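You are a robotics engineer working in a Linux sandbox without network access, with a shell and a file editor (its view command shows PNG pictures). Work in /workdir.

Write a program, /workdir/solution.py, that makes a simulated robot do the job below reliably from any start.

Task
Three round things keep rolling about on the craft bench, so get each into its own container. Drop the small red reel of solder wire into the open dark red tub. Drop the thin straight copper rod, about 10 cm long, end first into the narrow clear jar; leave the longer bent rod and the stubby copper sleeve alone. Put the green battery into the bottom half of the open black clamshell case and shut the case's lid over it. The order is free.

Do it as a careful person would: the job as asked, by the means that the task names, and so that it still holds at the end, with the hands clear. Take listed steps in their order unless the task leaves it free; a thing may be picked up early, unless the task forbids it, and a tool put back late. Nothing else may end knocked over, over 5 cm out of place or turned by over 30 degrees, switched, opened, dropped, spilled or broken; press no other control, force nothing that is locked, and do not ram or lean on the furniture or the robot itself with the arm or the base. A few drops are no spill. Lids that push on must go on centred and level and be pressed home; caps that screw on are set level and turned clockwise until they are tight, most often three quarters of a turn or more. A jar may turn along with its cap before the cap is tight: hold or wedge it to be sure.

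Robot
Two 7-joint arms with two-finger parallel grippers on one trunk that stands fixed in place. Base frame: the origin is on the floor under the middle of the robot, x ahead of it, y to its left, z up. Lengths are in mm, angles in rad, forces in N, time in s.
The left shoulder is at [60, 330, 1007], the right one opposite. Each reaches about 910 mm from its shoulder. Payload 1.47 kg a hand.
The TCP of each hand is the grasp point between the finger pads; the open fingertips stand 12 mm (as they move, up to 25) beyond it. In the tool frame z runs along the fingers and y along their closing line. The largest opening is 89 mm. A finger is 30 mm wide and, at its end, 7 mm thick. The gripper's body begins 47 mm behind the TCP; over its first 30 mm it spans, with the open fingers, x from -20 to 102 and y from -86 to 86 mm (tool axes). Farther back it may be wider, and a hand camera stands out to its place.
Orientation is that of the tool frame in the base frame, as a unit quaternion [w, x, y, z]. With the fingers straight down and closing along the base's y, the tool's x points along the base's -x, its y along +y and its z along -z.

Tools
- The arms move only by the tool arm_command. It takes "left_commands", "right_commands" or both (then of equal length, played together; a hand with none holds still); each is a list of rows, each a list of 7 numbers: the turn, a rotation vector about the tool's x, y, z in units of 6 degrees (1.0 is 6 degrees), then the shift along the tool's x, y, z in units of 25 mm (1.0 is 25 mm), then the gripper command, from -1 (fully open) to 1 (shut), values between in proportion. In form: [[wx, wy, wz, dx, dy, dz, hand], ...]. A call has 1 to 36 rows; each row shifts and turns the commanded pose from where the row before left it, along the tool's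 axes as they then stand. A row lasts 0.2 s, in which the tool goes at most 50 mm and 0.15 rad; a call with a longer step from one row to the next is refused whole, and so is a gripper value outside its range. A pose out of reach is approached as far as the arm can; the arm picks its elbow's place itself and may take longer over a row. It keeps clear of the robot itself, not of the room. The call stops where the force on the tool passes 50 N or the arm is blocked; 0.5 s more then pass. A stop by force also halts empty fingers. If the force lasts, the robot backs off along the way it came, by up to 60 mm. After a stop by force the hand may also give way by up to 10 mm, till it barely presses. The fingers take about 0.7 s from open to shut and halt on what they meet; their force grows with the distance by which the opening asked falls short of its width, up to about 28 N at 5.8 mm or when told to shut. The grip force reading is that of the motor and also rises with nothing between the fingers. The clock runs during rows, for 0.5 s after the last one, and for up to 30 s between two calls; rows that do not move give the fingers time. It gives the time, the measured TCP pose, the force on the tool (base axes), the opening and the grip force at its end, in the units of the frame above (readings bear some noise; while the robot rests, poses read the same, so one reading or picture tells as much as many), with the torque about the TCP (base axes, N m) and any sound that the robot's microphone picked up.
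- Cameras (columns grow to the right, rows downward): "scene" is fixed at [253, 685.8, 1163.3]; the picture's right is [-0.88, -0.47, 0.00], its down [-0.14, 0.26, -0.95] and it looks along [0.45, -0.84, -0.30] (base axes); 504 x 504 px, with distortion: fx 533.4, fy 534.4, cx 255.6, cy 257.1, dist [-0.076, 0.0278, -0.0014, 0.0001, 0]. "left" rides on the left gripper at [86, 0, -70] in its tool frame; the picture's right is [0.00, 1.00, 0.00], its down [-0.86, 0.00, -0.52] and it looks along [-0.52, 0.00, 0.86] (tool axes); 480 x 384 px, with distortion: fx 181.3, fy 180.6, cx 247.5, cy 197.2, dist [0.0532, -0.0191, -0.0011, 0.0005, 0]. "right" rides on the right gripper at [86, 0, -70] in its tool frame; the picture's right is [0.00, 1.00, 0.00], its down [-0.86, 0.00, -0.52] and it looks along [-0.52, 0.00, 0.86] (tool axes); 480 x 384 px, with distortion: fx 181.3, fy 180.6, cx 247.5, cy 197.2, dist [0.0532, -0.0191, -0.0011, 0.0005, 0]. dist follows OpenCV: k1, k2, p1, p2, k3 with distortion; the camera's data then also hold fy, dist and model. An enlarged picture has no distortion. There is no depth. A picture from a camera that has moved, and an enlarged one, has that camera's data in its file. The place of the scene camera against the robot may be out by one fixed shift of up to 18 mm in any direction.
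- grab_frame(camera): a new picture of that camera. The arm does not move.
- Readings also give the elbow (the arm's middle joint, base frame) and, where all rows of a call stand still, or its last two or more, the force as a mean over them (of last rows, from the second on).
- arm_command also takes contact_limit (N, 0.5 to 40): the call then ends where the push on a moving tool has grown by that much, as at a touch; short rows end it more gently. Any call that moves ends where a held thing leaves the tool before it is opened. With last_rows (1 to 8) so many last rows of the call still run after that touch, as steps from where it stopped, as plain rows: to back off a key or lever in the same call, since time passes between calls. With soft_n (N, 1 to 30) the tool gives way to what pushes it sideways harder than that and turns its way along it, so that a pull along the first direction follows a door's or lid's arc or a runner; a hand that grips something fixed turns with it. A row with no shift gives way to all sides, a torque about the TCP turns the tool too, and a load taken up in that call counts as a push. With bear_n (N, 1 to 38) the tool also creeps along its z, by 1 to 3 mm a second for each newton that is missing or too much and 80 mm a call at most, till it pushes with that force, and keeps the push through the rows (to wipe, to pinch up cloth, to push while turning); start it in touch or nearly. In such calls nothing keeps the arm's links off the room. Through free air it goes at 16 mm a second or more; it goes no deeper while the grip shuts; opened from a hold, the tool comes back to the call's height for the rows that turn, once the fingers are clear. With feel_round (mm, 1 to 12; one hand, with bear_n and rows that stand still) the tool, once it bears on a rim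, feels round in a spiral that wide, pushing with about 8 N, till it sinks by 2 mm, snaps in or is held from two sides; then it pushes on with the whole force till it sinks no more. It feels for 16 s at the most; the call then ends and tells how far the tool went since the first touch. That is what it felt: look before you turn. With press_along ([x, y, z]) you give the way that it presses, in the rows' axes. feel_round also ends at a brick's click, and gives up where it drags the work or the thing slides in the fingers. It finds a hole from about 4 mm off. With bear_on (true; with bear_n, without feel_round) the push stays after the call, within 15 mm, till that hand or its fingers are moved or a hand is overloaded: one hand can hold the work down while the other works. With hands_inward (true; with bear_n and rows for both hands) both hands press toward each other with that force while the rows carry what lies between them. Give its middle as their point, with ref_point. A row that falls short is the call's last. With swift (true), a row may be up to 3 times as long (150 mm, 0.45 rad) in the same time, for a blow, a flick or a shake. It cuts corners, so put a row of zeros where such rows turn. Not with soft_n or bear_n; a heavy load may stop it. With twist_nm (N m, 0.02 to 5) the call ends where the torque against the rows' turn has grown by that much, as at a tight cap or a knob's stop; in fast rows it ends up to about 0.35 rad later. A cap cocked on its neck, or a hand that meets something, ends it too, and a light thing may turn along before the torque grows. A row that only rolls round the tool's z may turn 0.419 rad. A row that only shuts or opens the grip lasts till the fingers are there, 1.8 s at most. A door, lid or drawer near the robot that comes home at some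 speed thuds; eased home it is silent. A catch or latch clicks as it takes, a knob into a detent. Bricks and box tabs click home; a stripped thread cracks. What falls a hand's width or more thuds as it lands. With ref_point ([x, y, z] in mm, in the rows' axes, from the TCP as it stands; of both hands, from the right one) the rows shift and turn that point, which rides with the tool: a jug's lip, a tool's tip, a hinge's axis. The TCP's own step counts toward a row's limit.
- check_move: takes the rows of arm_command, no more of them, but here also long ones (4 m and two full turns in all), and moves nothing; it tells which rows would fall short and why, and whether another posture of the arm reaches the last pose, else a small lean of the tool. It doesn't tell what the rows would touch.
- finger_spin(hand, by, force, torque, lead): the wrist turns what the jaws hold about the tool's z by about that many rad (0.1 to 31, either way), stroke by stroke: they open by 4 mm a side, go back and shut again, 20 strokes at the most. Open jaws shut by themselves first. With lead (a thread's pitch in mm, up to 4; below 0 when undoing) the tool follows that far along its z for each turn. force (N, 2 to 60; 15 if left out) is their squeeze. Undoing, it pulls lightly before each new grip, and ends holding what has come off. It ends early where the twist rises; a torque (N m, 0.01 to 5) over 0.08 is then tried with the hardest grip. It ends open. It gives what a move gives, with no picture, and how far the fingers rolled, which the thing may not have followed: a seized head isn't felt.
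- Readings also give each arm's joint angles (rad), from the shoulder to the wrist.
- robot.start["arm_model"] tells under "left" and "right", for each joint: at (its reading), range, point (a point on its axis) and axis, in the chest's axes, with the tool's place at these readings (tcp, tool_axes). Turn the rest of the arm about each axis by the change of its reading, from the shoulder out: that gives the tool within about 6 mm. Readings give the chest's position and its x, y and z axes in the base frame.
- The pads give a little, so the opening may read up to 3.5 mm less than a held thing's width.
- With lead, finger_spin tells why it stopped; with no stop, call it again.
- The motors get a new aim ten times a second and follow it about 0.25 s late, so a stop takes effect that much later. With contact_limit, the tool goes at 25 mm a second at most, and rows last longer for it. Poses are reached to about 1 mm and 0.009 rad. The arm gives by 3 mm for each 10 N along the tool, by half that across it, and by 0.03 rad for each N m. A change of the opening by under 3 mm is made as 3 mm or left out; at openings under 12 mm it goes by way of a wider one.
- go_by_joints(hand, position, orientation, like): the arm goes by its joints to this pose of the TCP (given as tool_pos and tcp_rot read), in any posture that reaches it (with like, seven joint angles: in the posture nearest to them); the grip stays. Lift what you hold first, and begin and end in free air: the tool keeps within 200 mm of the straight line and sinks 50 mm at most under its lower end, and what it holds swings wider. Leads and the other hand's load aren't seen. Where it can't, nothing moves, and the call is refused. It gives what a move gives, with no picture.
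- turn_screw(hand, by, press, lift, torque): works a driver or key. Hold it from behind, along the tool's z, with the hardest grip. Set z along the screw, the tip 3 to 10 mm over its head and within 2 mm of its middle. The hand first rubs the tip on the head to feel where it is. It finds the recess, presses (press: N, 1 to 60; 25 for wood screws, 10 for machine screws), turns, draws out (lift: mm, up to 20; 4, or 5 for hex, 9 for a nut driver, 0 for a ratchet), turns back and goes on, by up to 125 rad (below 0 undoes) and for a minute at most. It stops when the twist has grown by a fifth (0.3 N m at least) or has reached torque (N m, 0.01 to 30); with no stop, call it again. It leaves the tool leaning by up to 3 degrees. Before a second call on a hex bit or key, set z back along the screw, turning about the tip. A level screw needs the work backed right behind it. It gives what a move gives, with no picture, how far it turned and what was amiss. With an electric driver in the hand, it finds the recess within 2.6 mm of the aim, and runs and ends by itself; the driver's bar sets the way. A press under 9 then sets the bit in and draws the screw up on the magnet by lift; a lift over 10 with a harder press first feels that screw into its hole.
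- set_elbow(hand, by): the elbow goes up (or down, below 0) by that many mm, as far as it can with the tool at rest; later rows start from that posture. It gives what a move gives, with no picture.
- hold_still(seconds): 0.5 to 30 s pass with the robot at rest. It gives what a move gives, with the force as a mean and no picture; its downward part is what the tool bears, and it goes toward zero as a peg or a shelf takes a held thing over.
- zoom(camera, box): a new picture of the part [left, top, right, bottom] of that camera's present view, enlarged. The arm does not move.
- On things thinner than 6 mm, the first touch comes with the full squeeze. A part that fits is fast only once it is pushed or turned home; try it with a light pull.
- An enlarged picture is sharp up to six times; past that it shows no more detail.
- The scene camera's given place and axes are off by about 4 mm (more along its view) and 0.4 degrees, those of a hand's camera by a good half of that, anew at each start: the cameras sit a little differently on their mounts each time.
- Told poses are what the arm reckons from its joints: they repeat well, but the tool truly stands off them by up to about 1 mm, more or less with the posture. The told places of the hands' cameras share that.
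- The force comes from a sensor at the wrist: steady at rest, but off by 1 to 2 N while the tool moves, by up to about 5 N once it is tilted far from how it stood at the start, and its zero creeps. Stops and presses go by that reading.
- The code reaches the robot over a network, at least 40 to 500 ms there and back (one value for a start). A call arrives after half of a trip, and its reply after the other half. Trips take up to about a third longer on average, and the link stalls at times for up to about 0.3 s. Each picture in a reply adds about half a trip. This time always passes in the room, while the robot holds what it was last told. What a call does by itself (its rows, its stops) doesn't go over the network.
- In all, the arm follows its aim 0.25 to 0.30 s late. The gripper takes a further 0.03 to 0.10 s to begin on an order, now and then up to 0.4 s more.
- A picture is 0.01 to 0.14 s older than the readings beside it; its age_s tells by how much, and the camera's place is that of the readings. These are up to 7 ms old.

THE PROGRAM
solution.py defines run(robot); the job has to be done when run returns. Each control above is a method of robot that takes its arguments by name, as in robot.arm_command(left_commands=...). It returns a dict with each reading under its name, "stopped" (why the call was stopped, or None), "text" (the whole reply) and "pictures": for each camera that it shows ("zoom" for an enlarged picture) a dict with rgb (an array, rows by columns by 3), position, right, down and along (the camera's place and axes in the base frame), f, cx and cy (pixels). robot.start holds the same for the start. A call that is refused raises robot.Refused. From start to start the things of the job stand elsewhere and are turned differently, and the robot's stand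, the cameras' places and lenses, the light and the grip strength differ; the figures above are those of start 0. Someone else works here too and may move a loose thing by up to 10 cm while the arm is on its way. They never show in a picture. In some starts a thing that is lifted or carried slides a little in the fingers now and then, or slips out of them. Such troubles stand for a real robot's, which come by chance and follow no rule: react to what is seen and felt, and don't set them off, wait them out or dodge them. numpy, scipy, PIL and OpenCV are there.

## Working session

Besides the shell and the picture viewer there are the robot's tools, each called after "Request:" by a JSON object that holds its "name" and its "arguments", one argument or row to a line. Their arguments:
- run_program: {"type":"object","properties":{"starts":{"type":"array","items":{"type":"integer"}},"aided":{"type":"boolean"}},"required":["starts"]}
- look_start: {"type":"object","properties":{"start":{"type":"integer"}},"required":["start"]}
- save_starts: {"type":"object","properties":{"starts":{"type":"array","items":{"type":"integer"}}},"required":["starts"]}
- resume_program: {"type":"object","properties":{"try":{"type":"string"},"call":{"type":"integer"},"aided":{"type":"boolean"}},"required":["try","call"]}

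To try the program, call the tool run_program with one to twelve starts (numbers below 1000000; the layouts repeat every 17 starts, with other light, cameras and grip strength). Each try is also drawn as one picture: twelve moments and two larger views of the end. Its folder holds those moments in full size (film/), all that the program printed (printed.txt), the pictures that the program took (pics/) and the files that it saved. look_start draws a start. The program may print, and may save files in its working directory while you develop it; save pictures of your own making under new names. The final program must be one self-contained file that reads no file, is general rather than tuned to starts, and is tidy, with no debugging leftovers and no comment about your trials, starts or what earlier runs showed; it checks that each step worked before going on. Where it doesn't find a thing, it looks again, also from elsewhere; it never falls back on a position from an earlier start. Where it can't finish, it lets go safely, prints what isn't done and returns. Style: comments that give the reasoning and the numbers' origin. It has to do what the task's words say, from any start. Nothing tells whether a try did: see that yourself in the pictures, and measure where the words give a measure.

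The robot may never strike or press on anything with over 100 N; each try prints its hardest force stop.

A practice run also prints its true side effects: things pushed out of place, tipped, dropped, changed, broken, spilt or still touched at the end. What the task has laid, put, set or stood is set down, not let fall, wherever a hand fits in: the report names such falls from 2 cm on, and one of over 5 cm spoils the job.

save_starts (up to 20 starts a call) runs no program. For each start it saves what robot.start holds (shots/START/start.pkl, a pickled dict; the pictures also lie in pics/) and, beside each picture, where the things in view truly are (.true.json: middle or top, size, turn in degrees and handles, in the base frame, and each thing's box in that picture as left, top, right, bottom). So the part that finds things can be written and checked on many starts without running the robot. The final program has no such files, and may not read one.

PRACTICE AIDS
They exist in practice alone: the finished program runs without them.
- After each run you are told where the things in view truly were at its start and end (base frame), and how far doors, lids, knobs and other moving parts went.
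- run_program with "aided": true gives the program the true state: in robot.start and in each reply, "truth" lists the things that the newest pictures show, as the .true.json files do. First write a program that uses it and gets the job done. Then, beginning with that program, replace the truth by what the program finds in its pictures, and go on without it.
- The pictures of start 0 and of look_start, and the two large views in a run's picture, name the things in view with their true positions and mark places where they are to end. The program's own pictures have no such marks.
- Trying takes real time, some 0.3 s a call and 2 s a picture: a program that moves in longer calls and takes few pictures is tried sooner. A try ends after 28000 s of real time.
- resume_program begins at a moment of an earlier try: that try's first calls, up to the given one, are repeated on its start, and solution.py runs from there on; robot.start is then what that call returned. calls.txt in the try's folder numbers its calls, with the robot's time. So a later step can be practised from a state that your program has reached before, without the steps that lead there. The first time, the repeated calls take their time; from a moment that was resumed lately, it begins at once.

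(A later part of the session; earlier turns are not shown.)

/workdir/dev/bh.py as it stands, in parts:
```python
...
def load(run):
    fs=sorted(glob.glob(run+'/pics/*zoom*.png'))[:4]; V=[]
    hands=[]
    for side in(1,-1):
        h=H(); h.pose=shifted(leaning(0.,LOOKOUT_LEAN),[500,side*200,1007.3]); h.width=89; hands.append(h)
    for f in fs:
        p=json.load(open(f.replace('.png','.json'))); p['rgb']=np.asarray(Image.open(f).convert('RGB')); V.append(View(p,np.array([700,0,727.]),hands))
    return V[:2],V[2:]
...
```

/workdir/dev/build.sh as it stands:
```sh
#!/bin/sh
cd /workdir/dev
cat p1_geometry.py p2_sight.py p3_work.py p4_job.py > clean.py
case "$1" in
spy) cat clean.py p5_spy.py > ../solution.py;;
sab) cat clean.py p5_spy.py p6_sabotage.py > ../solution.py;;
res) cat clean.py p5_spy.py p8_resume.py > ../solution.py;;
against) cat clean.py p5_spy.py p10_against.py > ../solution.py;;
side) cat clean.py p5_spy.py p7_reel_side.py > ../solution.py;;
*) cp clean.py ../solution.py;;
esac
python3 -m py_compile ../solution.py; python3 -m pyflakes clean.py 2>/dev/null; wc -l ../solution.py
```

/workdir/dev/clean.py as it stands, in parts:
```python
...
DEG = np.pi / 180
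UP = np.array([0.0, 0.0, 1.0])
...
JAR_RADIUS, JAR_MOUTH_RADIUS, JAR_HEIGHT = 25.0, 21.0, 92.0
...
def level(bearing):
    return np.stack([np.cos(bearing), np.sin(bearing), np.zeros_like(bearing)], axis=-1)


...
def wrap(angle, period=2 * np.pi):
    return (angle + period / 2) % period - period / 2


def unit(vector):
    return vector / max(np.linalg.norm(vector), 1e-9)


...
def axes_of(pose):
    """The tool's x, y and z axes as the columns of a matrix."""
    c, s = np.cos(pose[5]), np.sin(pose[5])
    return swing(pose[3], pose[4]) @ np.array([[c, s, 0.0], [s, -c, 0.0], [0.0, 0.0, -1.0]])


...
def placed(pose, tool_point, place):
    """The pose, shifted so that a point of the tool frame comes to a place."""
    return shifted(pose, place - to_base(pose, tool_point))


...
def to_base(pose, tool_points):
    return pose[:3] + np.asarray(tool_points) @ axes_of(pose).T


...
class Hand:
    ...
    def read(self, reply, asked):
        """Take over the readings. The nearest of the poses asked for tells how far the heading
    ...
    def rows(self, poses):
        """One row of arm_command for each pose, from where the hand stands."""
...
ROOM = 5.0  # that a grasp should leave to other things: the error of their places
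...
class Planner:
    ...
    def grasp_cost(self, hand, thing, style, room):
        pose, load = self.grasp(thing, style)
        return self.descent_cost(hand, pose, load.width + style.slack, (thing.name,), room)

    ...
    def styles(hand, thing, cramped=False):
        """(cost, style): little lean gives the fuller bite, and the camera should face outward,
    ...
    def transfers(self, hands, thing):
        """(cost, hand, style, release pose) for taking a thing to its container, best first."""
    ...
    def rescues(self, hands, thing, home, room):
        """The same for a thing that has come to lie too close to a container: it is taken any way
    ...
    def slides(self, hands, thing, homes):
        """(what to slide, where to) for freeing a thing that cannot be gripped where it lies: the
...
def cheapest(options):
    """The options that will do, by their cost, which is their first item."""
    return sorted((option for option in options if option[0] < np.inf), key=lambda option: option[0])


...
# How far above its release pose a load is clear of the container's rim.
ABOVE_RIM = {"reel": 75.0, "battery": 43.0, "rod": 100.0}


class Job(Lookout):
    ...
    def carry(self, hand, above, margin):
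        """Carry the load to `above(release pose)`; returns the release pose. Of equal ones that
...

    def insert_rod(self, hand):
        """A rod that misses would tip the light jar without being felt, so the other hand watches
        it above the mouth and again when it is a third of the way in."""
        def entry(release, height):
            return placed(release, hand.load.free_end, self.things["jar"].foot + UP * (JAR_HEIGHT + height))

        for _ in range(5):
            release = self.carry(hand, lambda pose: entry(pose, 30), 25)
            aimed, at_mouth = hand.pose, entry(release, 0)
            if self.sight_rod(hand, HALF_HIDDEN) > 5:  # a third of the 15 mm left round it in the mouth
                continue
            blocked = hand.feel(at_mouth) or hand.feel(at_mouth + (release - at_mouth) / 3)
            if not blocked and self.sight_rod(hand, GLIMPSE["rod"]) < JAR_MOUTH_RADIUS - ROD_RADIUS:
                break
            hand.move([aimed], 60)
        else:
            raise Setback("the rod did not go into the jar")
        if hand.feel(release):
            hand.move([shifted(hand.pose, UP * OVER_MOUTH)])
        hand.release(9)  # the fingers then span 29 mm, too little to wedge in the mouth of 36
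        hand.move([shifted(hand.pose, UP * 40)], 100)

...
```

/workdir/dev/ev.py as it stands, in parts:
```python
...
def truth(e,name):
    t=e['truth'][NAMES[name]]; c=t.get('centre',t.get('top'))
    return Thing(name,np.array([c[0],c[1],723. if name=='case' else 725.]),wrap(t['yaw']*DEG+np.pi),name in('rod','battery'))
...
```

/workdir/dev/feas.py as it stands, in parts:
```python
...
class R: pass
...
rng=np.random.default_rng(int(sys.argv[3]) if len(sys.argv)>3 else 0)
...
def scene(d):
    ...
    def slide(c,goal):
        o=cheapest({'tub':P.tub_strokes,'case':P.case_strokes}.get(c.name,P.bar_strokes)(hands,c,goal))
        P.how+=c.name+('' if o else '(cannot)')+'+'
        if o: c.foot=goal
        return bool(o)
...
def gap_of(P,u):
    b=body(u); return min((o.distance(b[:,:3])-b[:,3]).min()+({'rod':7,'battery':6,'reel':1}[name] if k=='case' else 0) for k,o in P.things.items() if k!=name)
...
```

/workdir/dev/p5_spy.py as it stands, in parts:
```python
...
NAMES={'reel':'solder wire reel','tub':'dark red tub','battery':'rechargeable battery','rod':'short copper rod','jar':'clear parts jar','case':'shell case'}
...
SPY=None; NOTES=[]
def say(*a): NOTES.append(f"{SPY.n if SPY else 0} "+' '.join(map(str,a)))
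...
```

```bash
cd /workdir && cat dev/p2_sight.py
```

```text
# ---------------------------------------------------------------------------------------------
# Seeing. A thing is found by moving a model of it about until its outline lies on edges and its
# body on its colour, in all the given pictures at once.
# ---------------------------------------------------------------------------------------------

def ramp(value, low, high):
    return np.clip((value - low) / (high - low), 0, 1)


def colour_match(name, rgb):
    """From 0 to 1, how well each pixel has the thing's colour. Ratios keep this independent of
    the light; the constants in them keep the grain of dark pixels from counting as colour."""
    r, g, b = np.moveaxis(rgb, -1, 0)
    redness = (r - g) / (r + g + 40)  # mat 0.04, bench 0.08, copper 0.18 to 0.28, reel 0.45
    not_orange = ramp((b + 10) / (g + 10), 0.38, 0.5)  # orange 0.3, copper in the shade 0.6, reel 0.7
    if name == "reel":
        return ramp(redness, 0.25, 0.38) * ramp(r, 60, 90) * not_orange
    if name == "rod":
        return ramp(redness, 0.07, 0.16) * ramp(redness, 0.42, 0.33) * ramp(r, 45, 75) * not_orange
    if name == "battery":
        return ramp((g - np.maximum(r, b)) / (r + g + 40), 0.01, 0.07)
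    if name == "tub":
        return ramp(redness, 0.08, 0.2) * ramp(r, 130, 90)
    if name == "case":
        return ramp(redness, 0.12, 0.07) * ramp(r, 90, 65)
    return np.ones_like(r)  # glass has the colour of whatever is behind it


def edge_directions(rgb, scale):
    """For each pixel (cos, sin) of twice the direction of its edge, near 0 where there is none.
    Taken in the logarithm and divided by the contrast round about, black on dark brown and glass
    on grey stand out like any other edge."""
    blur = max(0.9, 0.4 * scale)
    across, down = np.gradient(cv2.GaussianBlur(np.log(rgb + 12), None, blur), axis=(1, 0))
    xx, yy, xy = ((a * b).sum(axis=-1) for a, b in ((across, across), (down, down), (across, down)))
    contrast = (xx + yy + cv2.GaussianBlur(xx + yy, None, 2.5 * blur)) / 2
    grain = (0.013 / blur) ** 2
    return np.dstack([yy - xx, -2 * xy]) / (contrast + grain)[..., None]


def sample(image, pixels):
    """The image at a table of pixels; 0 outside of it."""
    return cv2.remap(image, pixels, None, cv2.INTER_LINEAR)


class View:
    """An enlarged, and therefore undistorted, picture of what lies round `target`."""

    def __init__(self, picture, target, hands):
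        self.rgb = picture["rgb"].astype(np.float32)
        self.eye = np.float32(picture["position"])
        right, down, along = np.float32([picture["right"], picture["down"], picture["along"]])
        focal = float(picture["f"])
        self.lens = np.float32([focal * right + picture["cx"] * along,
                                focal * down + picture["cy"] * along, along]).T
        self.scale = focal / max(float((target - self.eye) @ along), 60.0)  # pixels per mm
        self.edges = edge_directions(self.rgb, self.scale)
        self.clear = np.ones(self.rgb.shape[:2], np.float32)  # 0 where a hand is in the way
        for hand in hands:
            balls = hand_balls(hand.width)
            for middle, radius in zip(to_base(hand.pose, balls[:, :3]), balls[:, 3]):
                depth = (middle - self.eye) @ along
                if depth > 1.5 * radius:
                    cv2.circle(self.clear, self.pixels(middle).astype(int),
                               int(focal * radius / depth), 0, -1)

    def pixels(self, points):
        local = (np.float32(points) - self.eye) @ self.lens
        return local[..., :2] / np.maximum(local[..., 2:], 10)

    def layers(self, name, blur, covers):
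        """Colour match, edge directions and visibility, blurred by `blur` mm. A cover is a cloud
        of points round something that hides what is behind it."""
        clear = self.clear.copy()
        for cover in covers:
            cv2.fillConvexPoly(clear, cv2.convexHull(self.pixels(cover).astype(np.int32)), 0)
        colour = cv2.GaussianBlur(colour_match(name, self.rgb), None, 0.6 * blur * self.scale,
                                  borderType=cv2.BORDER_CONSTANT)
        edges = cv2.GaussianBlur(self.edges, None, blur * self.scale)
        return np.dstack([colour, edges, np.ones_like(clear)]) * clear[..., None]


def white_balance(views):
    """Gains that take out a camera's cast and brightness: they bring the lighter greys in its
    pictures to the warm grey, usual in this room, for which the colour tests are made."""
    pixels = np.vstack([view.rgb.reshape(-1, 3) for view in views])
    greys = pixels[(pixels.min(axis=1) > 0.6 * pixels.max(axis=1)) & (pixels.max(axis=1) < 250)]
    light = greys[greys[:, 1] >= np.percentile(greys[:, 1], 70)]
    return np.float32([180, 170, 146]) / np.median(light, axis=0)


def bench_height(left_views, right_views, highest):
    """The height at which the two hands' pictures, laid flat, agree best. Only changes from left
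    to right count: an edge that runs from one camera to the other agrees at any height, or at none."""
    def detail(view):
        grey = cv2.GaussianBlur(np.log(view.rgb.mean(axis=-1) + 12), None, 2.0)
        return np.tanh(np.gradient(grey, axis=1) / 0.012) * view.clear

    sides = [[(view, detail(view)) for view in views] for views in (left_views, right_views)]
    patch = grid(np.arange(-50, 450, 2.5), np.arange(-250, 250, 2.5), [0.0]).reshape(200, 200, 3)
    patch[..., :2] += (left_views[0].eye + right_views[0].eye)[:2] / 2
    heights, agreement = np.arange(highest - 400, highest, 2.0), []
    for height in heights:
        left, right = (sum(sample(image, view.pixels(patch + UP * height)) for view, image in side)
                       for side in sides)
        agreement.append((left * right).mean())
    return float(heights[np.argmax(ndimage.gaussian_filter1d(agreement, 1))])


def ring(along, radius, start=-180, end=180, count=24):
    """Points (along the axis, across it, toward the eye) of a circle; 0 degrees is nearest."""
    angles = np.linspace(start, end, count) * DEG
    return np.column_stack([np.full(count, along), radius * np.sin(angles), radius * np.cos(angles)])


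@dataclass
class Model:
    """What to expect round a thing's middle: curves that lie on edges, points inside that have
    its colour, and groups of points outside that have not. The case's coordinates are (along, to
    the front, up), those of a round thing (along its axis, across it, toward the eye)."""
    name: str
    curves: list
    inside: np.ndarray
    outside: list
    edge_share: float  # of the score; more for things that differ little from their ground

    def score(self, views, layers, middles, axes):
        """From 0 (nothing there) to about 1, for each of the given places and directions."""
        parts = [*self.curves, self.inside, *self.outside]
        probes, stops = np.float32(np.vstack(parts)), np.cumsum([len(part) for part in parts])
        middles, axes, count = np.float32(middles), np.float32(axes), len(self.curves)
        evidence, seen = 0.0, 0.0
        for view, layer in zip(views, layers):
            across = np.cross(np.float32(UP) if self.name == "case" else view.eye - middles, axes)
            across /= np.linalg.norm(across, axis=-1, keepdims=True) + 1e-6
            frames = np.stack([axes, across, np.cross(axes, across)], axis=1)
            pixels = view.pixels(middles[:, None] + probes @ frames)
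            found, cosine, sine, clear = np.moveaxis(sample(layer, pixels), -1, 0)
            for curve in map(slice, [0, *stops], stops[:count]):
                run, rise = np.moveaxis(np.gradient(pixels[:, curve], axis=1), -1, 0)
                found[:, curve] = ((cosine[:, curve] * (run ** 2 - rise ** 2) + sine[:, curve] * 2 * run * rise)
                                   / (run ** 2 + rise ** 2 + 1e-6))
            evidence, seen = evidence + found, seen + clear
        evidence /= np.maximum(seen, 1)
        # A point that no picture shows may have the colour or not.
        evidence[:, stops[count - 1]:] += 0.35 * np.maximum(1 - seen[:, stops[count - 1]:], 0)
        means = [part.mean(axis=1) for part in np.split(evidence, stops[:-1], axis=1)]
        edges, (inside, *outside) = means[:count], means[count:]
        outline = (np.mean(edges, axis=0) + np.min(edges, axis=0)) / 2  # no curve may be missing
        alone = 1 - np.max([0 * inside, *outside], axis=0)
        return inside * (self.edge_share * outline + (1 - self.edge_share) * alone)


def bar_model(name, radius, length, ends=(-1, 1)):
    half = length / 2
    sides, beside = ([np.linspace((-half, y, 0), (half, y, 0), 12) for y in (-width, width)]
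                     for width in (radius, radius + 5))
    beyond = [np.linspace((end * (half + 4), 0, 0), (end * (half + 10), 0, 0), 4) for end in ends]
    return Model(name, sides, np.linspace((1 - half, 0, 0), (half - 1, 0, 0), 24), beside + beyond, 0.3)


def model_of(thing):
    name = thing.name
    if name == "case":
        rim, floor = case_outline(2), case_outline(20)[::3]
        hinge, axes = Thing(name, -UP * CASE_HEIGHT).lid_frame(thing.lid)
        lid, lining = (hinge + (part + [0, CASE_WIDTH / 2, 0]) @ axes for part in (rim, floor))
        return Model(name, [rim, lid], np.vstack([floor, lining]), [], 0.75)
    radius, length = thing.size
    top = length / 2
    if name == "rod":
        # Its length is what tells it from the longer bent rod and from the stubby sleeve.
        return bar_model(name, radius, length)
    if name == "battery":
        # Only the green part: that shifts the middle by 5 mm, well within a finger's width.
        return bar_model(name, radius, length - 10)
    if name == "reel":
        # One flange faces the eye; of the other only the nearest edge shows beside the wire.
        flanges = np.vstack([ring(top, radius - 4), ring(top, radius - 12, count=12),
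                             ring(1 - top, radius - 1, -50, 50, 10)])
        round_about = [ring(top + 2, radius + 6, start, start + 60, 6) for start in (90, 150, 210)]
        return Model(name, [ring(top, radius)], flanges, round_about + [ring(-top - 2, radius + 6, -60, 60, 8)], 0.3)
    if name == "tub":
        curves = [ring(top, radius, count=36), ring(-top, TUB_FOOT_RADIUS, -60, 60, 12)]
        return Model(name, curves, ring(top, radius - 9), [ring(top, radius + 9, 90, 270)], 0.5)
    # The jar's curves run in the middle of its 3 mm glass: round the mouth, and on either side
    # down the neck and the wall, which is straight for two thirds of the height, and round the foot.
    heights = np.linspace(0.45, -0.45, 14) * length
    radii = np.interp(heights / length, [0.2, 0.38], [radius, JAR_MOUTH_RADIUS]) - 1.5
    side = np.vstack([np.column_stack([heights, radii, 0 * radii]), ring(-top, radius - 1, 80, 0, 7)])
    return Model(name, [ring(top, JAR_MOUTH_RADIUS - 1.5), side, side * [1, -1, 1]], np.zeros((1, 3)), [], 1.0)


def steps_within(limit, step):
    return step * np.arange(-(limit // step), limit // step + 1)


def grid(*ranges):
    return np.stack(np.meshgrid(*ranges, indexing="ij"), axis=-1).reshape(-1, len(ranges))


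def best_fits(model, views, covers, placing, guesses, steps):
    """(score, parameters) of the best few fits, best first. `placing` turns rows of parameters
    into middles and axes. The guesses, `steps` apart, are tried on blurred pictures, and the best
    of them are then refined on sharper ones."""
    def scores(layers, trials):
        return np.concatenate([model.score(views, layers, *placing(trials[k:k + 1000]))
                               for k in range(0, len(trials), 1000)])

    blurred, sharp = ([view.layers(model.name, blur, covers) for view in views]
                      for blur in (0.6 * steps[0], 1.2))
    ranked = guesses[np.argsort(-scores(blurred, guesses))]
    fits = []
    while len(ranked) and len(fits) < 6:
        best = ranked[0]
        ranked = ranked[(np.abs(ranked - best) > 2.5 * np.array(steps)).any(axis=1)]
        for layers, share in ((blurred, 0.4), (sharp, 0.25), (sharp, 0.08)):
            trials = best + grid(*[np.unique(np.arange(-2, 3) * step * share) for step in steps])
            results = scores(layers, trials)
            best = trials[np.argmax(results)]
        fits.append((float(results.max()), best))
    return sorted(fits, key=lambda fit: -fit[0])


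def locate(thing, views, reach, turn=np.pi, covers=()):
    """(score, thing) for the likeliest places of a thing on the bench, within `reach` mm and
    `turn` rad of how it is given, best first."""
    upright = thing.name != "case" and not thing.lying

    def placing(rows):
        axes = np.tile(UP, (len(rows), 1)) if upright else level(rows[:, 2])
        return np.column_stack([rows[:, :2], np.full(len(rows), thing.middle[2])]), axes

    # The steps are about as fine as the thing's narrowest feature.
    step, twist = {"rod": (3.0, 5 * DEG), "case": (9.0, 9 * DEG)}.get(thing.name, (4.0, 12 * DEG))
    offsets = steps_within(reach, step)
    places = thing.middle + grid(offsets, offsets, [0.0])
    # Away from the given place, only those well in view and near its colour are worth trying.
    spread = 2.0 if thing.name in ("rod", "battery") else 25.0
    pixels = [view.pixels(places).reshape(len(offsets), -1, 2) for view in views]
    colour = np.max([sample(view.layers(thing.name, spread, covers), table)[..., 0].ravel()
                     for view, table in zip(views, pixels)], axis=0)
    places = places[(colour > max(colour.max() * (0.9 if thing.name == "jar" else 0.3), 0.02))
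                    | (np.linalg.norm(places - thing.middle, axis=1) < 15)]
    if thing.name in ("rod", "battery"):
        turn = min(turn, np.pi / 2)  # both ends look alike
    bearings = thing.bearing + steps_within(0 if upright else turn, twist)
    guesses = np.column_stack([places[:, :2].repeat(len(bearings), axis=0), np.tile(bearings, len(places))])
    fits = best_fits(model_of(thing), views, covers, placing, guesses, (step, step, 0 if upright else twist))
    return [(score, replace(thing, foot=np.array([x, y, thing.foot[2]]), bearing=bearing))
            for score, (x, y, bearing) in fits]


def locate_held_rod(load, pose, views):
    """(score, load) of the rod in a hand at this pose. It stays in the plane between the pads and
    crosses them, but may have slid and turned there. Only its free half is matched: the fingers
    hide most of the other."""
    def in_tool(rows):
        along, across, angle = rows.T
        axes = np.column_stack([np.cos(angle), 0 * angle, np.sin(angle)])
        pads = np.array([-5, 0, fingertip(load.width) - 8])
        return pads + along[:, None] * axes + across[:, None] * np.cross(axes, [0, 1, 0]), axes

    def placing(rows):
        middles, axes = in_tool(rows)
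        return to_base(pose, middles + axes * ROD_LENGTH / 4), axes @ axes_of(pose).T

    steps = (3.0, 3.0, 3 * DEG)
    angles = np.arctan2(load.axis[2], load.axis[0]) + steps_within(45 * DEG, steps[2])
    guesses = grid(np.arange(9, 58, steps[0]), steps_within(12, steps[1]), angles)
    model = bar_model("rod", ROD_RADIUS, ROD_LENGTH / 2, ends=(1,))
    score, best = best_fits(model, views, (), placing, guesses, steps)[0]
    (middle,), (axis,) = in_tool(best[None])
    return score, replace(load, middle=middle, axis=axis)


def rod_in_jar_score(jar, views):
    """How well a rod that stands on the jar's floor, leaning any way, fits the pictures."""
    def placing(rows):
        axes = np.column_stack([rows[:, 2:], np.sqrt(1 - (rows[:, 2:] ** 2).sum(axis=1))])
        return jar.foot + np.column_stack([rows[:, :2], FLOOR + axes[:, 2] * ROD_LENGTH / 2]), axes

    steps = (3.0, 3.0, 0.08, 0.08)
    guesses = grid(*map(steps_within, (18, 18, 0.41, 0.41), steps))
    return best_fits(bar_model("rod", ROD_RADIUS, ROD_LENGTH), views, (), placing, guesses, steps)[0][0]
```

```bash
cd /workdir && for f in $(grep -l "rod slipped" runs/*/printed.txt); do d=$(dirname $f); echo "== $d"; if [ -f $d/notes.txt ]; then grep -n -A6 -B3 "SETBACK the rod slipped" $d/notes.txt | grep -E "MOVED short|SETBACK|held|feel" | cut -c1-150; grep -m1 -E "loc .* jar" $d/notes.txt | cut -c1-100; fi; done 2>/dev/null | head -120; cat dev/audit.py | head -60
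```

```text
== runs/009_start7
== runs/009_start9
== runs/013_start121
198-130  feel pick_up left True dz 17.3 tip 723.8 w 18.8 [15. 10. -2.]
199-133    MOVED short copper rod [680.0, 16.0, 728.0] -> [677.0, 15.0, 728.0] 177.0 48
200:133 SETBACK the rod slipped out of the fingers
228-152  feel pick_up left True dz 18.7 tip 724.5 w 29.9 [17. -1. -4.]
229-155    MOVED short copper rod [677.0, 15.0, 728.0] -> [670.0, 16.0, 728.0] 177.0 24
230:155 SETBACK the rod slipped out of the fingers
6  loc sightings jar  4 560 0.53 next 0.25 [0 1] 0
== runs/013_start122
174-136  feel pick_up left True dz 18.6 tip 725.1 w 18.9 [ 14. -11. -70.]
175-139    MOVED short copper rod [707.0, 80.0, 728.0] -> [704.0, 83.0, 728.0] 112.0 45
176:139 SETBACK the rod slipped out of the fingers
246-213  feel pick_up left True dz 18.5 tip 724.9 w 18.9 [ 15. -10. -68.]
247-216    MOVED short copper rod [706.0, 84.0, 728.0] -> [711.0, 88.0, 728.0] 114.0 75
248:216 SETBACK the rod slipped out of the fingers
280-258  feel pick_up left True dz 18.8 tip 725.2 w 18.9 [  9.   5. -64.]
281:261 SETBACK the rod slipped out of the fingers
6  loc sightings jar  4 560 0.43 next 0.25 [4 3] 0
== runs/013_start125
151-111  feel pick_up left True dz 17.8 tip 724.4 w 18.7 [15. 10. -2.]
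152:114 SETBACK the rod slipped out of the fingers
6  loc sightings jar  4 560 0.51 next 0.27 [ 5 -2] 0
== runs/017_start130
196-135  feel pick_up left True dz 18.1 tip 725.3 w 29.5 [17.  0. -0.]
197-140    MOVED short copper rod [668.0, 16.0, 768.0] -> [705.0, 57.0, 728.0] 118.0 17
198:140 SETBACK the rod slipped out of the fingers
6  loc sightings jar  4 560 0.54 next 0.26 [4 0] 0
== runs/017_start132
225-159  feel pick_up left True dz 18.1 tip 725.1 w 29.9 [17. -1. -1.]
226-162    MOVED short copper rod [681.0, 116.0, 728.0] -> [661.0, 114.0, 728.0] -180.0 11
227:162 SETBACK the rod slipped out of the fingers
228-164 SETBACK the left hand was stopped: stopped in row 1 (left hand): the held thing left the tool; the commanded pose is now the measured one
6  loc sightings jar  4 560 0.50 next 0.31 [-2 -1] 0
== runs/018_start145
144-105  feel pick_up right True dz 18.9 tip 725.8 w 30.0 [17.  0.  0.]
145-110    MOVED short copper rod [718.0, -34.0, 768.0] -> [760.0, -38.0, 728.0] 155.0 117
146:110 SETBACK the rod slipped out of the fingers
166-129  feel pick_up left True dz 18.1 tip 724.9 w 29.5 [ 16.  -7. -25.]
167-134    MOVED short copper rod [749.0, -32.0, 763.0] -> [738.0, -27.0, 728.0] 154.0 97
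168:134 SETBACK the rod slipped out of the fingers
6  loc sightings jar  4 560 0.34 next 0.26 [1 5] 0
== runs/018_start148
143-105  feel pick_up left True dz 18.2 tip 725.2 w 30.0 [17. -0. -1.]
144-110    MOVED short copper rod [667.0, 66.0, 768.0] -> [735.0, 40.0, 728.0] 93.0 103
145:110 SETBACK the rod slipped out of the fingers
6  loc sightings jar  4 560 0.41 next 0.23 [-5 -1] 0
== runs/020_start3004
== runs/028_start165
306-207  feel pick_up left True dz 20.7 tip 725.1 w 30.0 [17. -0. -0.]
307-210    MOVED short copper rod [680.0, 65.0, 728.0] -> [670.0, 66.0, 728.0] 179.0 15
308:210 SETBACK the rod slipped out of the fingers
6  loc sightings jar  4 560 0.44 next 0.25 [0 0] 0
== runs/029_start170
254-181  feel pick_up left True dz 20.0 tip 725.3 w 30.0 [17. -0. -0.]
255-185    MOVED short copper rod [668.0, 15.0, 767.0] -> [644.0, -8.0, 728.0] -176.0 5
256:185 SETBACK the rod slipped out of the fingers
6  loc sightings jar  4 560 0.50 next 0.26 [ 0 -1] 0
== runs/034_start179
257-185  feel pick_up left True dz 17.9 tip 725.3 w 30.0 [30.  4. -2.]
258-189    MOVED short copper rod [706.0, -37.0, 767.0] -> [673.0, 48.0, 728.0] -173.0 158
259:189 SETBACK the rod slipped out of the fingers
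6  loc sightings jar  4 560 0.50 next 0.25 [ 1 -1] 0
== runs/035_start180
395-266  feel pick_up left True dz 18.9 tip 726.2 w 29.7 [15.  4. -1.]
396:269 SETBACK the rod slipped out of the fingers
6  loc sightings jar  4 560 0.51 next 0.23 [ 1 -4] 0
== runs/035_start183
220-163  feel pick_up left True dz 18.1 tip 725.5 w 30.1 [  -0.   -4. -180.]
221-167    MOVED short copper rod [680.0, 118.0, 767.0] -> [677.0, 106.0, 728.0] -169.0 52
222:167 SETBACK the rod slipped out of the fingers
244-186  feel pick_up right True dz 17.8 tip 725.1 w 30.1 [17.  3. 10.]
245-189    MOVED short copper rod [677.0, 105.0, 728.0] -> [657.0, 102.0, 728.0] -169.0 45
246:189 SETBACK the rod slipped out of the fingers
247-191 SETBACK the right hand was stopped: stopped in row 1 (right hand): the held thing left the tool; the commanded pose is now the measured one
6  loc sightings jar  4 560 0.48 next 0.33 [ 0 -1] 0
== runs/037_start4005
== runs/043_start5003
== runs/043_start5008
== runs/044_start6003
== runs/044_start6005
== runs/044_start6006
import sys,pickle
src=open('/workdir/dev/feas.py').read().split("def body(t)")[0]
sys.argv=sys.argv[:1]; exec(src)
def gaps(P,pose,balls,skip=(),hollow=None):
    c=to_base(pose,balls[:,:3]); return {k:round(float((t.distance(c,k==hollow)-balls[:,3]).min())) for k,t in P.things.items() if k not in skip and (t.distance(c,k==hollow)-balls[:,3]).min()<22}
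for d in [(0,0),(0,-50),(0,50),(0,100),(50,0),(50,-50),(50,50),(50,100)]:
    P=scene(np.array([*d,0.])); print(d)
    for name in ('reel','battery','lid','rod'):
        if name=='lid':
            c,h,arc=P.lid_pushes(hands)[0]; print('  lid',h.name,round(c),gaps(P,arc[0],hand_balls(0)),[gaps(P,p,hand_balls(0),('case',)) for p in arc[3::4]]); P.things['case'].lid=0.; continue
        t=P.things[name]; c,h,s,rel=P.transfers(hands,t)[0]; g,l=P.grasp(t,s)
        print('  ',name,h.name,round(c),'lean',round(s.lean/DEG),'grasp',[gaps(P,drawn_back(g,k),hand_balls(l.width+s.slack),(name,)) for k in(0,70)],'release',np.round(rel[3:]/DEG),round(lowest_fingertip(rel,l.width)-724),gaps(P,rel,hand_balls(l.width+10),(name,),CONTAINER[name]))
        P.things.pop(name)
```

```bash
cd /workdir/dev && cat feas.py; nproc
```

```text
import sys,pickle,time
exec(open('/workdir/dev/clean.py').read())
np.set_printoptions(suppress=True,precision=1,linewidth=200)
class R: pass
r=R(); r.start=pickle.load(open('/workdir/shots/0/start.pkl','rb'))
hands=[Hand(r,'left'),Hand(r,'right')]
rng=np.random.default_rng(int(sys.argv[3]) if len(sys.argv)>3 else 0)
AT=len(sys.argv)>4
def scene(d):
    P=Job(r); P.bench=724.
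    P.things={'reel':Thing('reel',np.array([609,-45,724.])+d),'tub':Thing('tub',np.array([740,150,724.])+d),'jar':Thing('jar',np.array([800,20,724.])+d),'case':Thing('case',np.array([746,-136,724.])+d,18*DEG),'battery':Thing('battery',np.array([610,90,724.])+d,0,True),'rod':Thing('rod',np.array([680,15,724.])+d,0,True)}
    P.homes={k:replace(t,foot=t.foot.copy()) for k,t in P.things.items()}
    def slide(c,goal):
        o=cheapest({'tub':P.tub_strokes,'case':P.case_strokes}.get(c.name,P.bar_strokes)(hands,c,goal))
        P.how+=c.name+('' if o else '(cannot)')+'+'
        if o: c.foot=goal
        return bool(o)
    P.slide=slide; P.how=''
    return P
def body(t):
    rad,L=t.size
    if t.name=='reel': return np.array([[*t.middle,27.]])
    return np.array([[*(t.middle+t.axis*s),rad] for s in np.linspace(rad-L/2,L/2-rad,9)])
def gap_of(P,u):
    b=body(u); return min((o.distance(b[:,:3])-b[:,3]).min()+({'rod':7,'battery':6,'reel':1}[name] if k=='case' else 0) for k,o in P.things.items() if k!=name)
name=sys.argv[1]; N=int(sys.argv[2]); bad=[]; n=0
while n<N:
    d=np.array([rng.choice([0,0,50]),rng.choice([0,0,-50,50,100]),0.]); P=scene(d); t=P.things[name]
    if name!='reel': P.things.pop('reel')
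    if name=='rod': P.things.pop('battery'); P.things['case'].lid=0.
    home=P.homes[name]
    if AT:
        c=P.things['case']; f=level(c.bearing+np.pi/2)
        t.foot=c.foot+level(c.bearing)*rng.uniform(-90,70)+f*rng.uniform(100,110); t.bearing=c.bearing+rng.normal()*rng.choice([0.02,0.3])
        if gap_of(P,t)<0: continue
        for _ in range(100):
            u=replace(t,foot=t.foot-f); g=gap_of(P,u)
            if g<0: break
            t=u; gap=g
        P.things[name]=t
    else:
        t.foot=t.foot+level(rng.uniform(0,2*np.pi))*rng.uniform(50,100)
        if name!='reel': t.bearing=rng.uniform(-np.pi/2,np.pi/2)
        goal=t.foot.copy()
        for share in np.linspace(0,1,50):
            u=replace(t,foot=home.foot+share*(goal-home.foot),bearing=t.bearing*share); g=gap_of(P,u)
            if g<0: break
            last=u; gap=g
        t=P.things[name]=last
    if t.foot[0]-d[0]<545: continue
    n+=1
    while True:
        how='direct'; o=P.transfers(hands,t)
        if not o: how='rescue'; o=P.rescues(hands,t,home,ROOM)
        if o or not any(P.slide(*s) for s in P.slides(hands,t,P.homes)): break
    if not o: how='brush'; o=P.rescues(hands,t,home,-2*ROOM)
    bad.append(P.how+(how if o else 'NONE'))
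    if how=='brush':
        if o: c,h,st,rest=o[0]; g,l=P.grasp(t,st); b=hand_balls(l.width+st.slack); G=P.gaps(to_base(g,b[:,:3]),b[:,3],(name,))
        print(d[:2],t.foot[:2]-d[:2],round(t.bearing/DEG),'gap',round(gap),bad[-1],o and (round(c),h.name,round(st.turn/DEG),round(st.lean/DEG),round(st.roll/DEG),int(st.shift),'room',round(G)))
import collections
print(name,collections.Counter(bad),'of',N)
2
```

```bash
cd /workdir/dev && cat > behind.py <<'E'
import sys
src=open('/workdir/dev/feas.py').read().split("name=sys.argv[1]")[0]
args=sys.argv[1:]; sys.argv=sys.argv[:1]; exec(src)
name='rod'; rng=np.random.default_rng(int(args[1])); n=0; import collections; C=collections.Counter()
def solve(P):
    t=P.things['rod']; home=P.homes['rod']
    for _ in range(4):
        how='direct'; o=P.transfers(hands,t)
        if not o: how='rescue'; o=P.rescues(hands,t,home,ROOM)
        if o or not any(P.slide(*s) for s in P.slides(hands,t,P.homes)): break
    if not o: how='brush'; o=P.rescues(hands,t,home,-2*ROOM)
    return P.how+(how if o else 'NONE')
def make(d,foot,b):
    P=scene(d); P.things.pop('reel'); P.things.pop('battery'); P.things['case'].lid=0.
    t=P.things['rod']; t.foot=foot.copy(); t.bearing=b; return P
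while n<int(args[0]):
    d=np.array([rng.choice([0,0,50]),rng.choice([0,0,-50,50,100]),0.])
    a=rng.uniform(-np.pi,np.pi); foot=np.array([800,20,724.])+d+level(a)*rng.uniform(35,110); b=a+rng.normal()*0.6
    P=make(d,foot,b)
    if gap_of(P,P.things['rod'])<0: continue
    n+=1; r1=solve(P); r2=''
    if r1.endswith('NONE') or r1.endswith('brush'):
        P=make(d,foot,b); t=P.things['rod']; jar=P.things.pop('jar')
        o=[cheapest((c+P.grasp_cost(h,t,s,ROOM),h.name,s) for c,s in P.styles(h,t,True)) for h in hands]
        o=cheapest(o[0]+o[1]); r2='free: '+(f'{o[0][0]:.0f} {o[0][1]} lean {o[0][2].lean/DEG:.0f}' if o else 'no')
    C[(r1.split('+')[-1],r2[:8]=='free: no')]+=1
    print(d[:2],'dir',round(a/DEG),(foot-d)[:2].round(),round(wrap(b,np.pi)/DEG),r1,r2,flush=True)
print(C)
E
(OMP_NUM_THREADS=1 timeout 550 python behind.py 40 1 > b1.txt &) ; OMP_NUM_THREADS=1 timeout 550 python behind.py 40 2 > b2.txt; sleep 15; cat b1.txt b2.txt | sort -t'r' -k2 | cut -c1-140
```

```text
[0. 0.] dir -113 [767. -59.] 27 case+rod+direct 
[50.  0.] dir -115 [766. -53.] 2 rod+direct 
[  0. 100.] dir -125 [758. -41.] 25 rod(cannot)+case+rescue 
[ 0. 50.] dir -142 [745. -23.] 56 rescue 
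[ 50. -50.] dir -147 [731. -25.] -28 direct 
[ 0. 50.] dir -149 [740. -16.] 15 direct 
[ 50. 100.] dir -157 [711. -17.] 1 direct 
[0. 0.] dir -159 [698. -18.] -8 direct 
[0. 0.] dir -160 [714. -12.] -29 direct 
[ 0. 50.] dir -161 [698. -15.] 77 direct 
[0. 0.] dir -162 [739.   1.] -11 direct 
[0. 0.] dir -166 [715.  -1.] -35 direct 
[  0. -50.] dir -170 [710.   4.] 29 direct 
[  0. 100.] dir -175 [706.  12.] 57 direct 
[50.  0.] dir -176 [698.  12.] 30 direct 
[0. 0.] dir -177 [717.  16.] -31 direct 
[0. 0.] dir -178 [745.  18.] 38 direct 
[0. 0.] dir -2 [908.  16.] -22 NONE free: no
[50.  0.] dir -25 [862.  -9.] 1 rod(cannot)+case+rod(cannot)+NONE free: no
[ 0. 50.] dir -25 [891. -22.] -29 NONE free: 33 left lean 45
[  0. 100.] dir -28 [870. -17.] -19 NONE free: 15 left lean 30
[0. 0.] dir -28 [875. -20.] -64 NONE free: no
[0. 0.] dir -28 [886. -25.] -8 rod(cannot)+rod(cannot)+case+rod(cannot)+rod(cannot)+NONE free: no
[ 0. 50.] dir -34 [890. -40.] -54 NONE free: no
[50.  0.] dir -39 [841. -13.] -79 case+NONE free: no
[50.  0.] dir -39 [860. -29.] -67 case+NONE free: no
[0. 0.] dir -39 [870. -36.] 75 case+NONE free: no
[  0. -50.] dir -40 [872. -41.] -77 case+NONE free: no
[  0. -50.] dir -48 [829. -12.] 89 case+NONE free: no
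[0. 0.] dir -5 [902.  12.] -43 NONE free: no
[  0. 100.] dir -56 [848. -51.] -11 rod(cannot)+rod(cannot)+rod(cannot)+case+rod+direct 
[  0. 100.] dir -57 [841. -44.] -87 case+NONE free: no
[ 0. 50.] dir -58 [839. -43.] -12 rod+direct 
[0. 0.] dir -66 [835. -59.] -36 rod(cannot)+case+rod(cannot)+NONE free: no
[  0. -50.] dir -69 [823. -40.] -45 case+NONE free: 37 left lean 45
[ 50. -50.] dir -71 [826. -57.] -80 case+NONE free: no
[0. 0.] dir -71 [836. -84.] -69 case+NONE free: no
[0. 0.] dir -73 [830. -80.] -43 rod(cannot)+case+rod(cannot)+NONE free: no
[ 0. 50.] dir -79 [814. -50.] -44 rod(cannot)+case+rod(cannot)+NONE free: 14 left lean 30
[0. 0.] dir -8 [844.  14.] -64 NONE free: no
[0. 0.] dir -85 [805. -36.] 40 case+brush free: no
[ 0. 50.] dir -90 [800. -21.] -25 rod+direct 
[0. 0.] dir 120 [779.  57.] 67 tub+NONE free: 19 right lean 30
[50.  0.] dir 125 [775.  56.] 18 direct 
[  0. -50.] dir 149 [723.  67.] -27 rod+direct 
[ 50. -50.] dir 150 [725.  63.] -29 rod+direct 
[ 0. 50.] dir 151 [715.  67.] -33 rod+direct 
[  0. 100.] dir 151 [738.  55.] -8 direct 
[0. 0.] dir 158 [724.  50.] -4 direct 
[  0. -50.] dir 162 [756.  34.] -63 tub+direct 
[  0. -50.] dir 165 [697.  48.] -2 direct 
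[ 50. 100.] dir 166 [762.  29.] 71 tub+case+NONE free: no
[ 50. 100.] dir 167 [694.  45.] 12 direct 
[0. 0.] dir 167 [719.  38.] -43 rescue 
[ 50. 100.] dir 167 [755.  30.] 29 direct 
[50.  0.] dir 169 [728.  34.] 62 direct 
[0. 0.] dir 171 [719.  33.] 22 direct 
[50.  0.] dir 176 [708.  27.] -25 direct 
[50.  0.] dir 18 [873.  44.] 79 NONE free: no
[  0. 100.] dir 21 [882.  52.] -6 NONE free: 29 left lean 30
[50. 50.] dir 27 [873.  57.] 24 NONE free: no
[  0. -50.] dir 27 [896.  69.] 57 NONE free: no
[  0. -50.] dir 34 [883.  75.] 19 NONE free: no
[  0. 100.] dir 38 [875.  79.] 41 NONE free: 33 left lean 45
[0. 0.] dir 4 [902.  27.] 18 NONE free: no
[  0. 100.] dir 41 [873.  84.] 4 rod(cannot)+tub+rescue 
[  0. -50.] dir 43 [853.  70.] -85 tub+NONE free: no
[0. 0.] dir 44 [852.  70.] 77 NONE free: no
[0. 0.] dir 48 [843.  67.] -1 rod(cannot)+tub+rod(cannot)+rod(cannot)+brush free: no
[50. 50.] dir 54 [847.  85.] 76 NONE free: no
[0. 0.] dir 57 [842.  84.] 46 NONE free: 26 right lean 45
[  0. -50.] dir 61 [850. 110.] -7 tub+NONE free: no
[ 50. 100.] dir 66 [826.  79.] 35 rod(cannot)+rod(cannot)+tub+rod(cannot)+rod(cannot)+NONE free: 44 left lean 45
[ 0. 50.] dir 69 [836. 115.] -85 tub+NONE free: no
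[0. 0.] dir 8 [854.  28.] 60 case+NONE free: no
[ 50. 100.] dir 81 [812.  95.] 66 tub+NONE free: no
[  0. 100.] dir 84 [809. 100.] -84 tub+NONE free: no
[50. 50.] dir 86 [808. 128.] 78 tub+NONE free: no
[ 50. -50.] dir 96 [793.  85.] 69 tub+NONE free: no
[  0. -50.] dir 99 [789.  94.] 76 tub+NONE free: 28 right lean 30
Counter({('NONE', True): 18, ('direct', False): 15, ('NONE', False): 4, ('rescue', False): 3})
Counter({('direct', False): 16, ('NONE', True): 15, ('NONE', False): 6, ('brush', True): 2, ('rescue', False): 1})
```

```bash
cd /workdir/dev && cp p4_job.py p4_job_v5.py && python - <<'E'
s=open('p4_job.py').read()
old=s[s.index('    def insert_rod(self, hand):'):s.index('            aimed, at_mouth = hand.pose')]
new='''    def insert_rod(self, hand):
        """The rod is turned upright over the open bench, since no hand reaches what falls off the
        jar's rim and behind it. A rod that misses would tip the light jar without being felt, so
        the other hand watches it there, above the mouth, and when it is a third of the way in."""
        def entry(release, height, short=0.0):
            jar = self.things["jar"].foot
            way_back = unit((self.homes["rod"].foot - jar) * [1, 1, 0])
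            return placed(release, hand.load.free_end, jar + short * way_back + UP * (JAR_HEIGHT + height))

        for height, short in [UPRIGHT] + 5 * [(30, 0)]:
            release = self.carry(hand, lambda pose: entry(pose, height, short), 25)
'''
s=s.replace(old,new)
s=s.replace('''ABOVE_RIM = {"reel": 75.0, "battery": 43.0, "rod": 100.0}
''','''ABOVE_RIM = {"reel": 75.0, "battery": 43.0, "rod": 100.0}
UPRIGHT = (-35.0, 125.0)
''')
open('p4_job.py','w').write(s)
E
cat > p11_drops.py <<'E'


import random
_command=Hand.command; DROP=dict(left=None,count=0)
def command(self,poses,**o):
    if self.load and self.load.name=='rod' and DROP['count']<6 and 'insert_rod' in [f.function for f in inspect.stack(0)]:
        for i,p in enumerate(poses):
            if np.linalg.norm(p[3:5])<45*DEG: continue
            if DROP['left'] is None: DROP['left']=random.randrange(SPAN)
            DROP['left']-=1
            tip=to_base(p,self.load.free_end)-self.things_jar()
            if DROP['left']<0 and tip[2]>JAR_HEIGHT-60*(np.linalg.norm(tip[:2])>30):
                DROP['left']=None; DROP['count']+=1
                ps=(list(poses)+[poses[-1]]*3)[:min(i+3,36)]; rows=self.rows(ps)
                for r in rows[min(i,33):]: r[6]=1-2*16/89
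                self.read(self.robot.arm_command(**{self.name+'_commands':rows}),ps)
                _command(self,[self.pose]*4)
                self.robot.grab_frame(camera='scene'); T=SPY.truth[NAMES['rod']]; J=SPY.truth[NAMES['jar']]
                say('DROP tip',np.round(tip),'slant',round(np.arccos(-(axes_of(p)@self.load.axis)[2])/DEG),'-> rod',np.round(np.subtract(T['centre'],self.things_jar())),T['yaw'],'jar',np.round(np.subtract(J['centre'],self.things_jar())),J['tilt'])
                return None
    elif not self.load: DROP['left']=None
    return _command(self,poses,**o)
Hand.command=command
_init=Job.__init__
def init(self,robot):
    _init(self,robot); random.seed(int(time.time()*1000)%100000+int(np.sum(robot.start['pictures']['scene']['rgb'])))
    for h in self.hands: h.things_jar=lambda: self.things['jar'].foot
Job.__init__=init
_say=say
_app2=Job.approach; NOWAY=[0]
def app2(self,thing,options):
    w=_app2(self,thing,options); NOWAY[0]=0 if w else NOWAY[0]+1
    if NOWAY[0]>11: say('LOST'); raise SystemExit
    return w
Job.approach=app2
_run=run
def run(robot):
    try: _run(robot)
    except SystemExit: print('LOST')
E
./build.sh && (cat clean.py p5_spy.py p11_drops.py; echo "SPAN=28") > ../solution.py && python -m py_compile ../solution.py; diff p4_job_v5.py p4_job.py
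```

```text
1432 ../solution.py
165a166
> UPRIGHT = (-35.0, 125.0)
366,369c367,373
<         """A rod that misses would tip the light jar without being felt, so the other hand watches
<         it above the mouth and again when it is a third of the way in."""
<         def entry(release, height):
<             return placed(release, hand.load.free_end, self.things["jar"].foot + UP * (JAR_HEIGHT + height))
---
>         """The rod is turned upright over the open bench, since no hand reaches what falls off the
>         jar's rim and behind it. A rod that misses would tip the light jar without being felt, so
>         the other hand watches it there, above the mouth, and when it is a third of the way in."""
>         def entry(release, height, short=0.0):
>             jar = self.things["jar"].foot
>             way_back = unit((self.homes["rod"].foot - jar) * [1, 1, 0])
>             return placed(release, hand.load.free_end, jar + short * way_back + UP * (JAR_HEIGHT + height))
371,372c375,376
<         for _ in range(5):
<             release = self.carry(hand, lambda pose: entry(pose, 30), 25)
---
>         for height, short in [UPRIGHT] + 5 * [(30, 0)]:
>             release = self.carry(hand, lambda pose: entry(pose, height, short), 25)
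```

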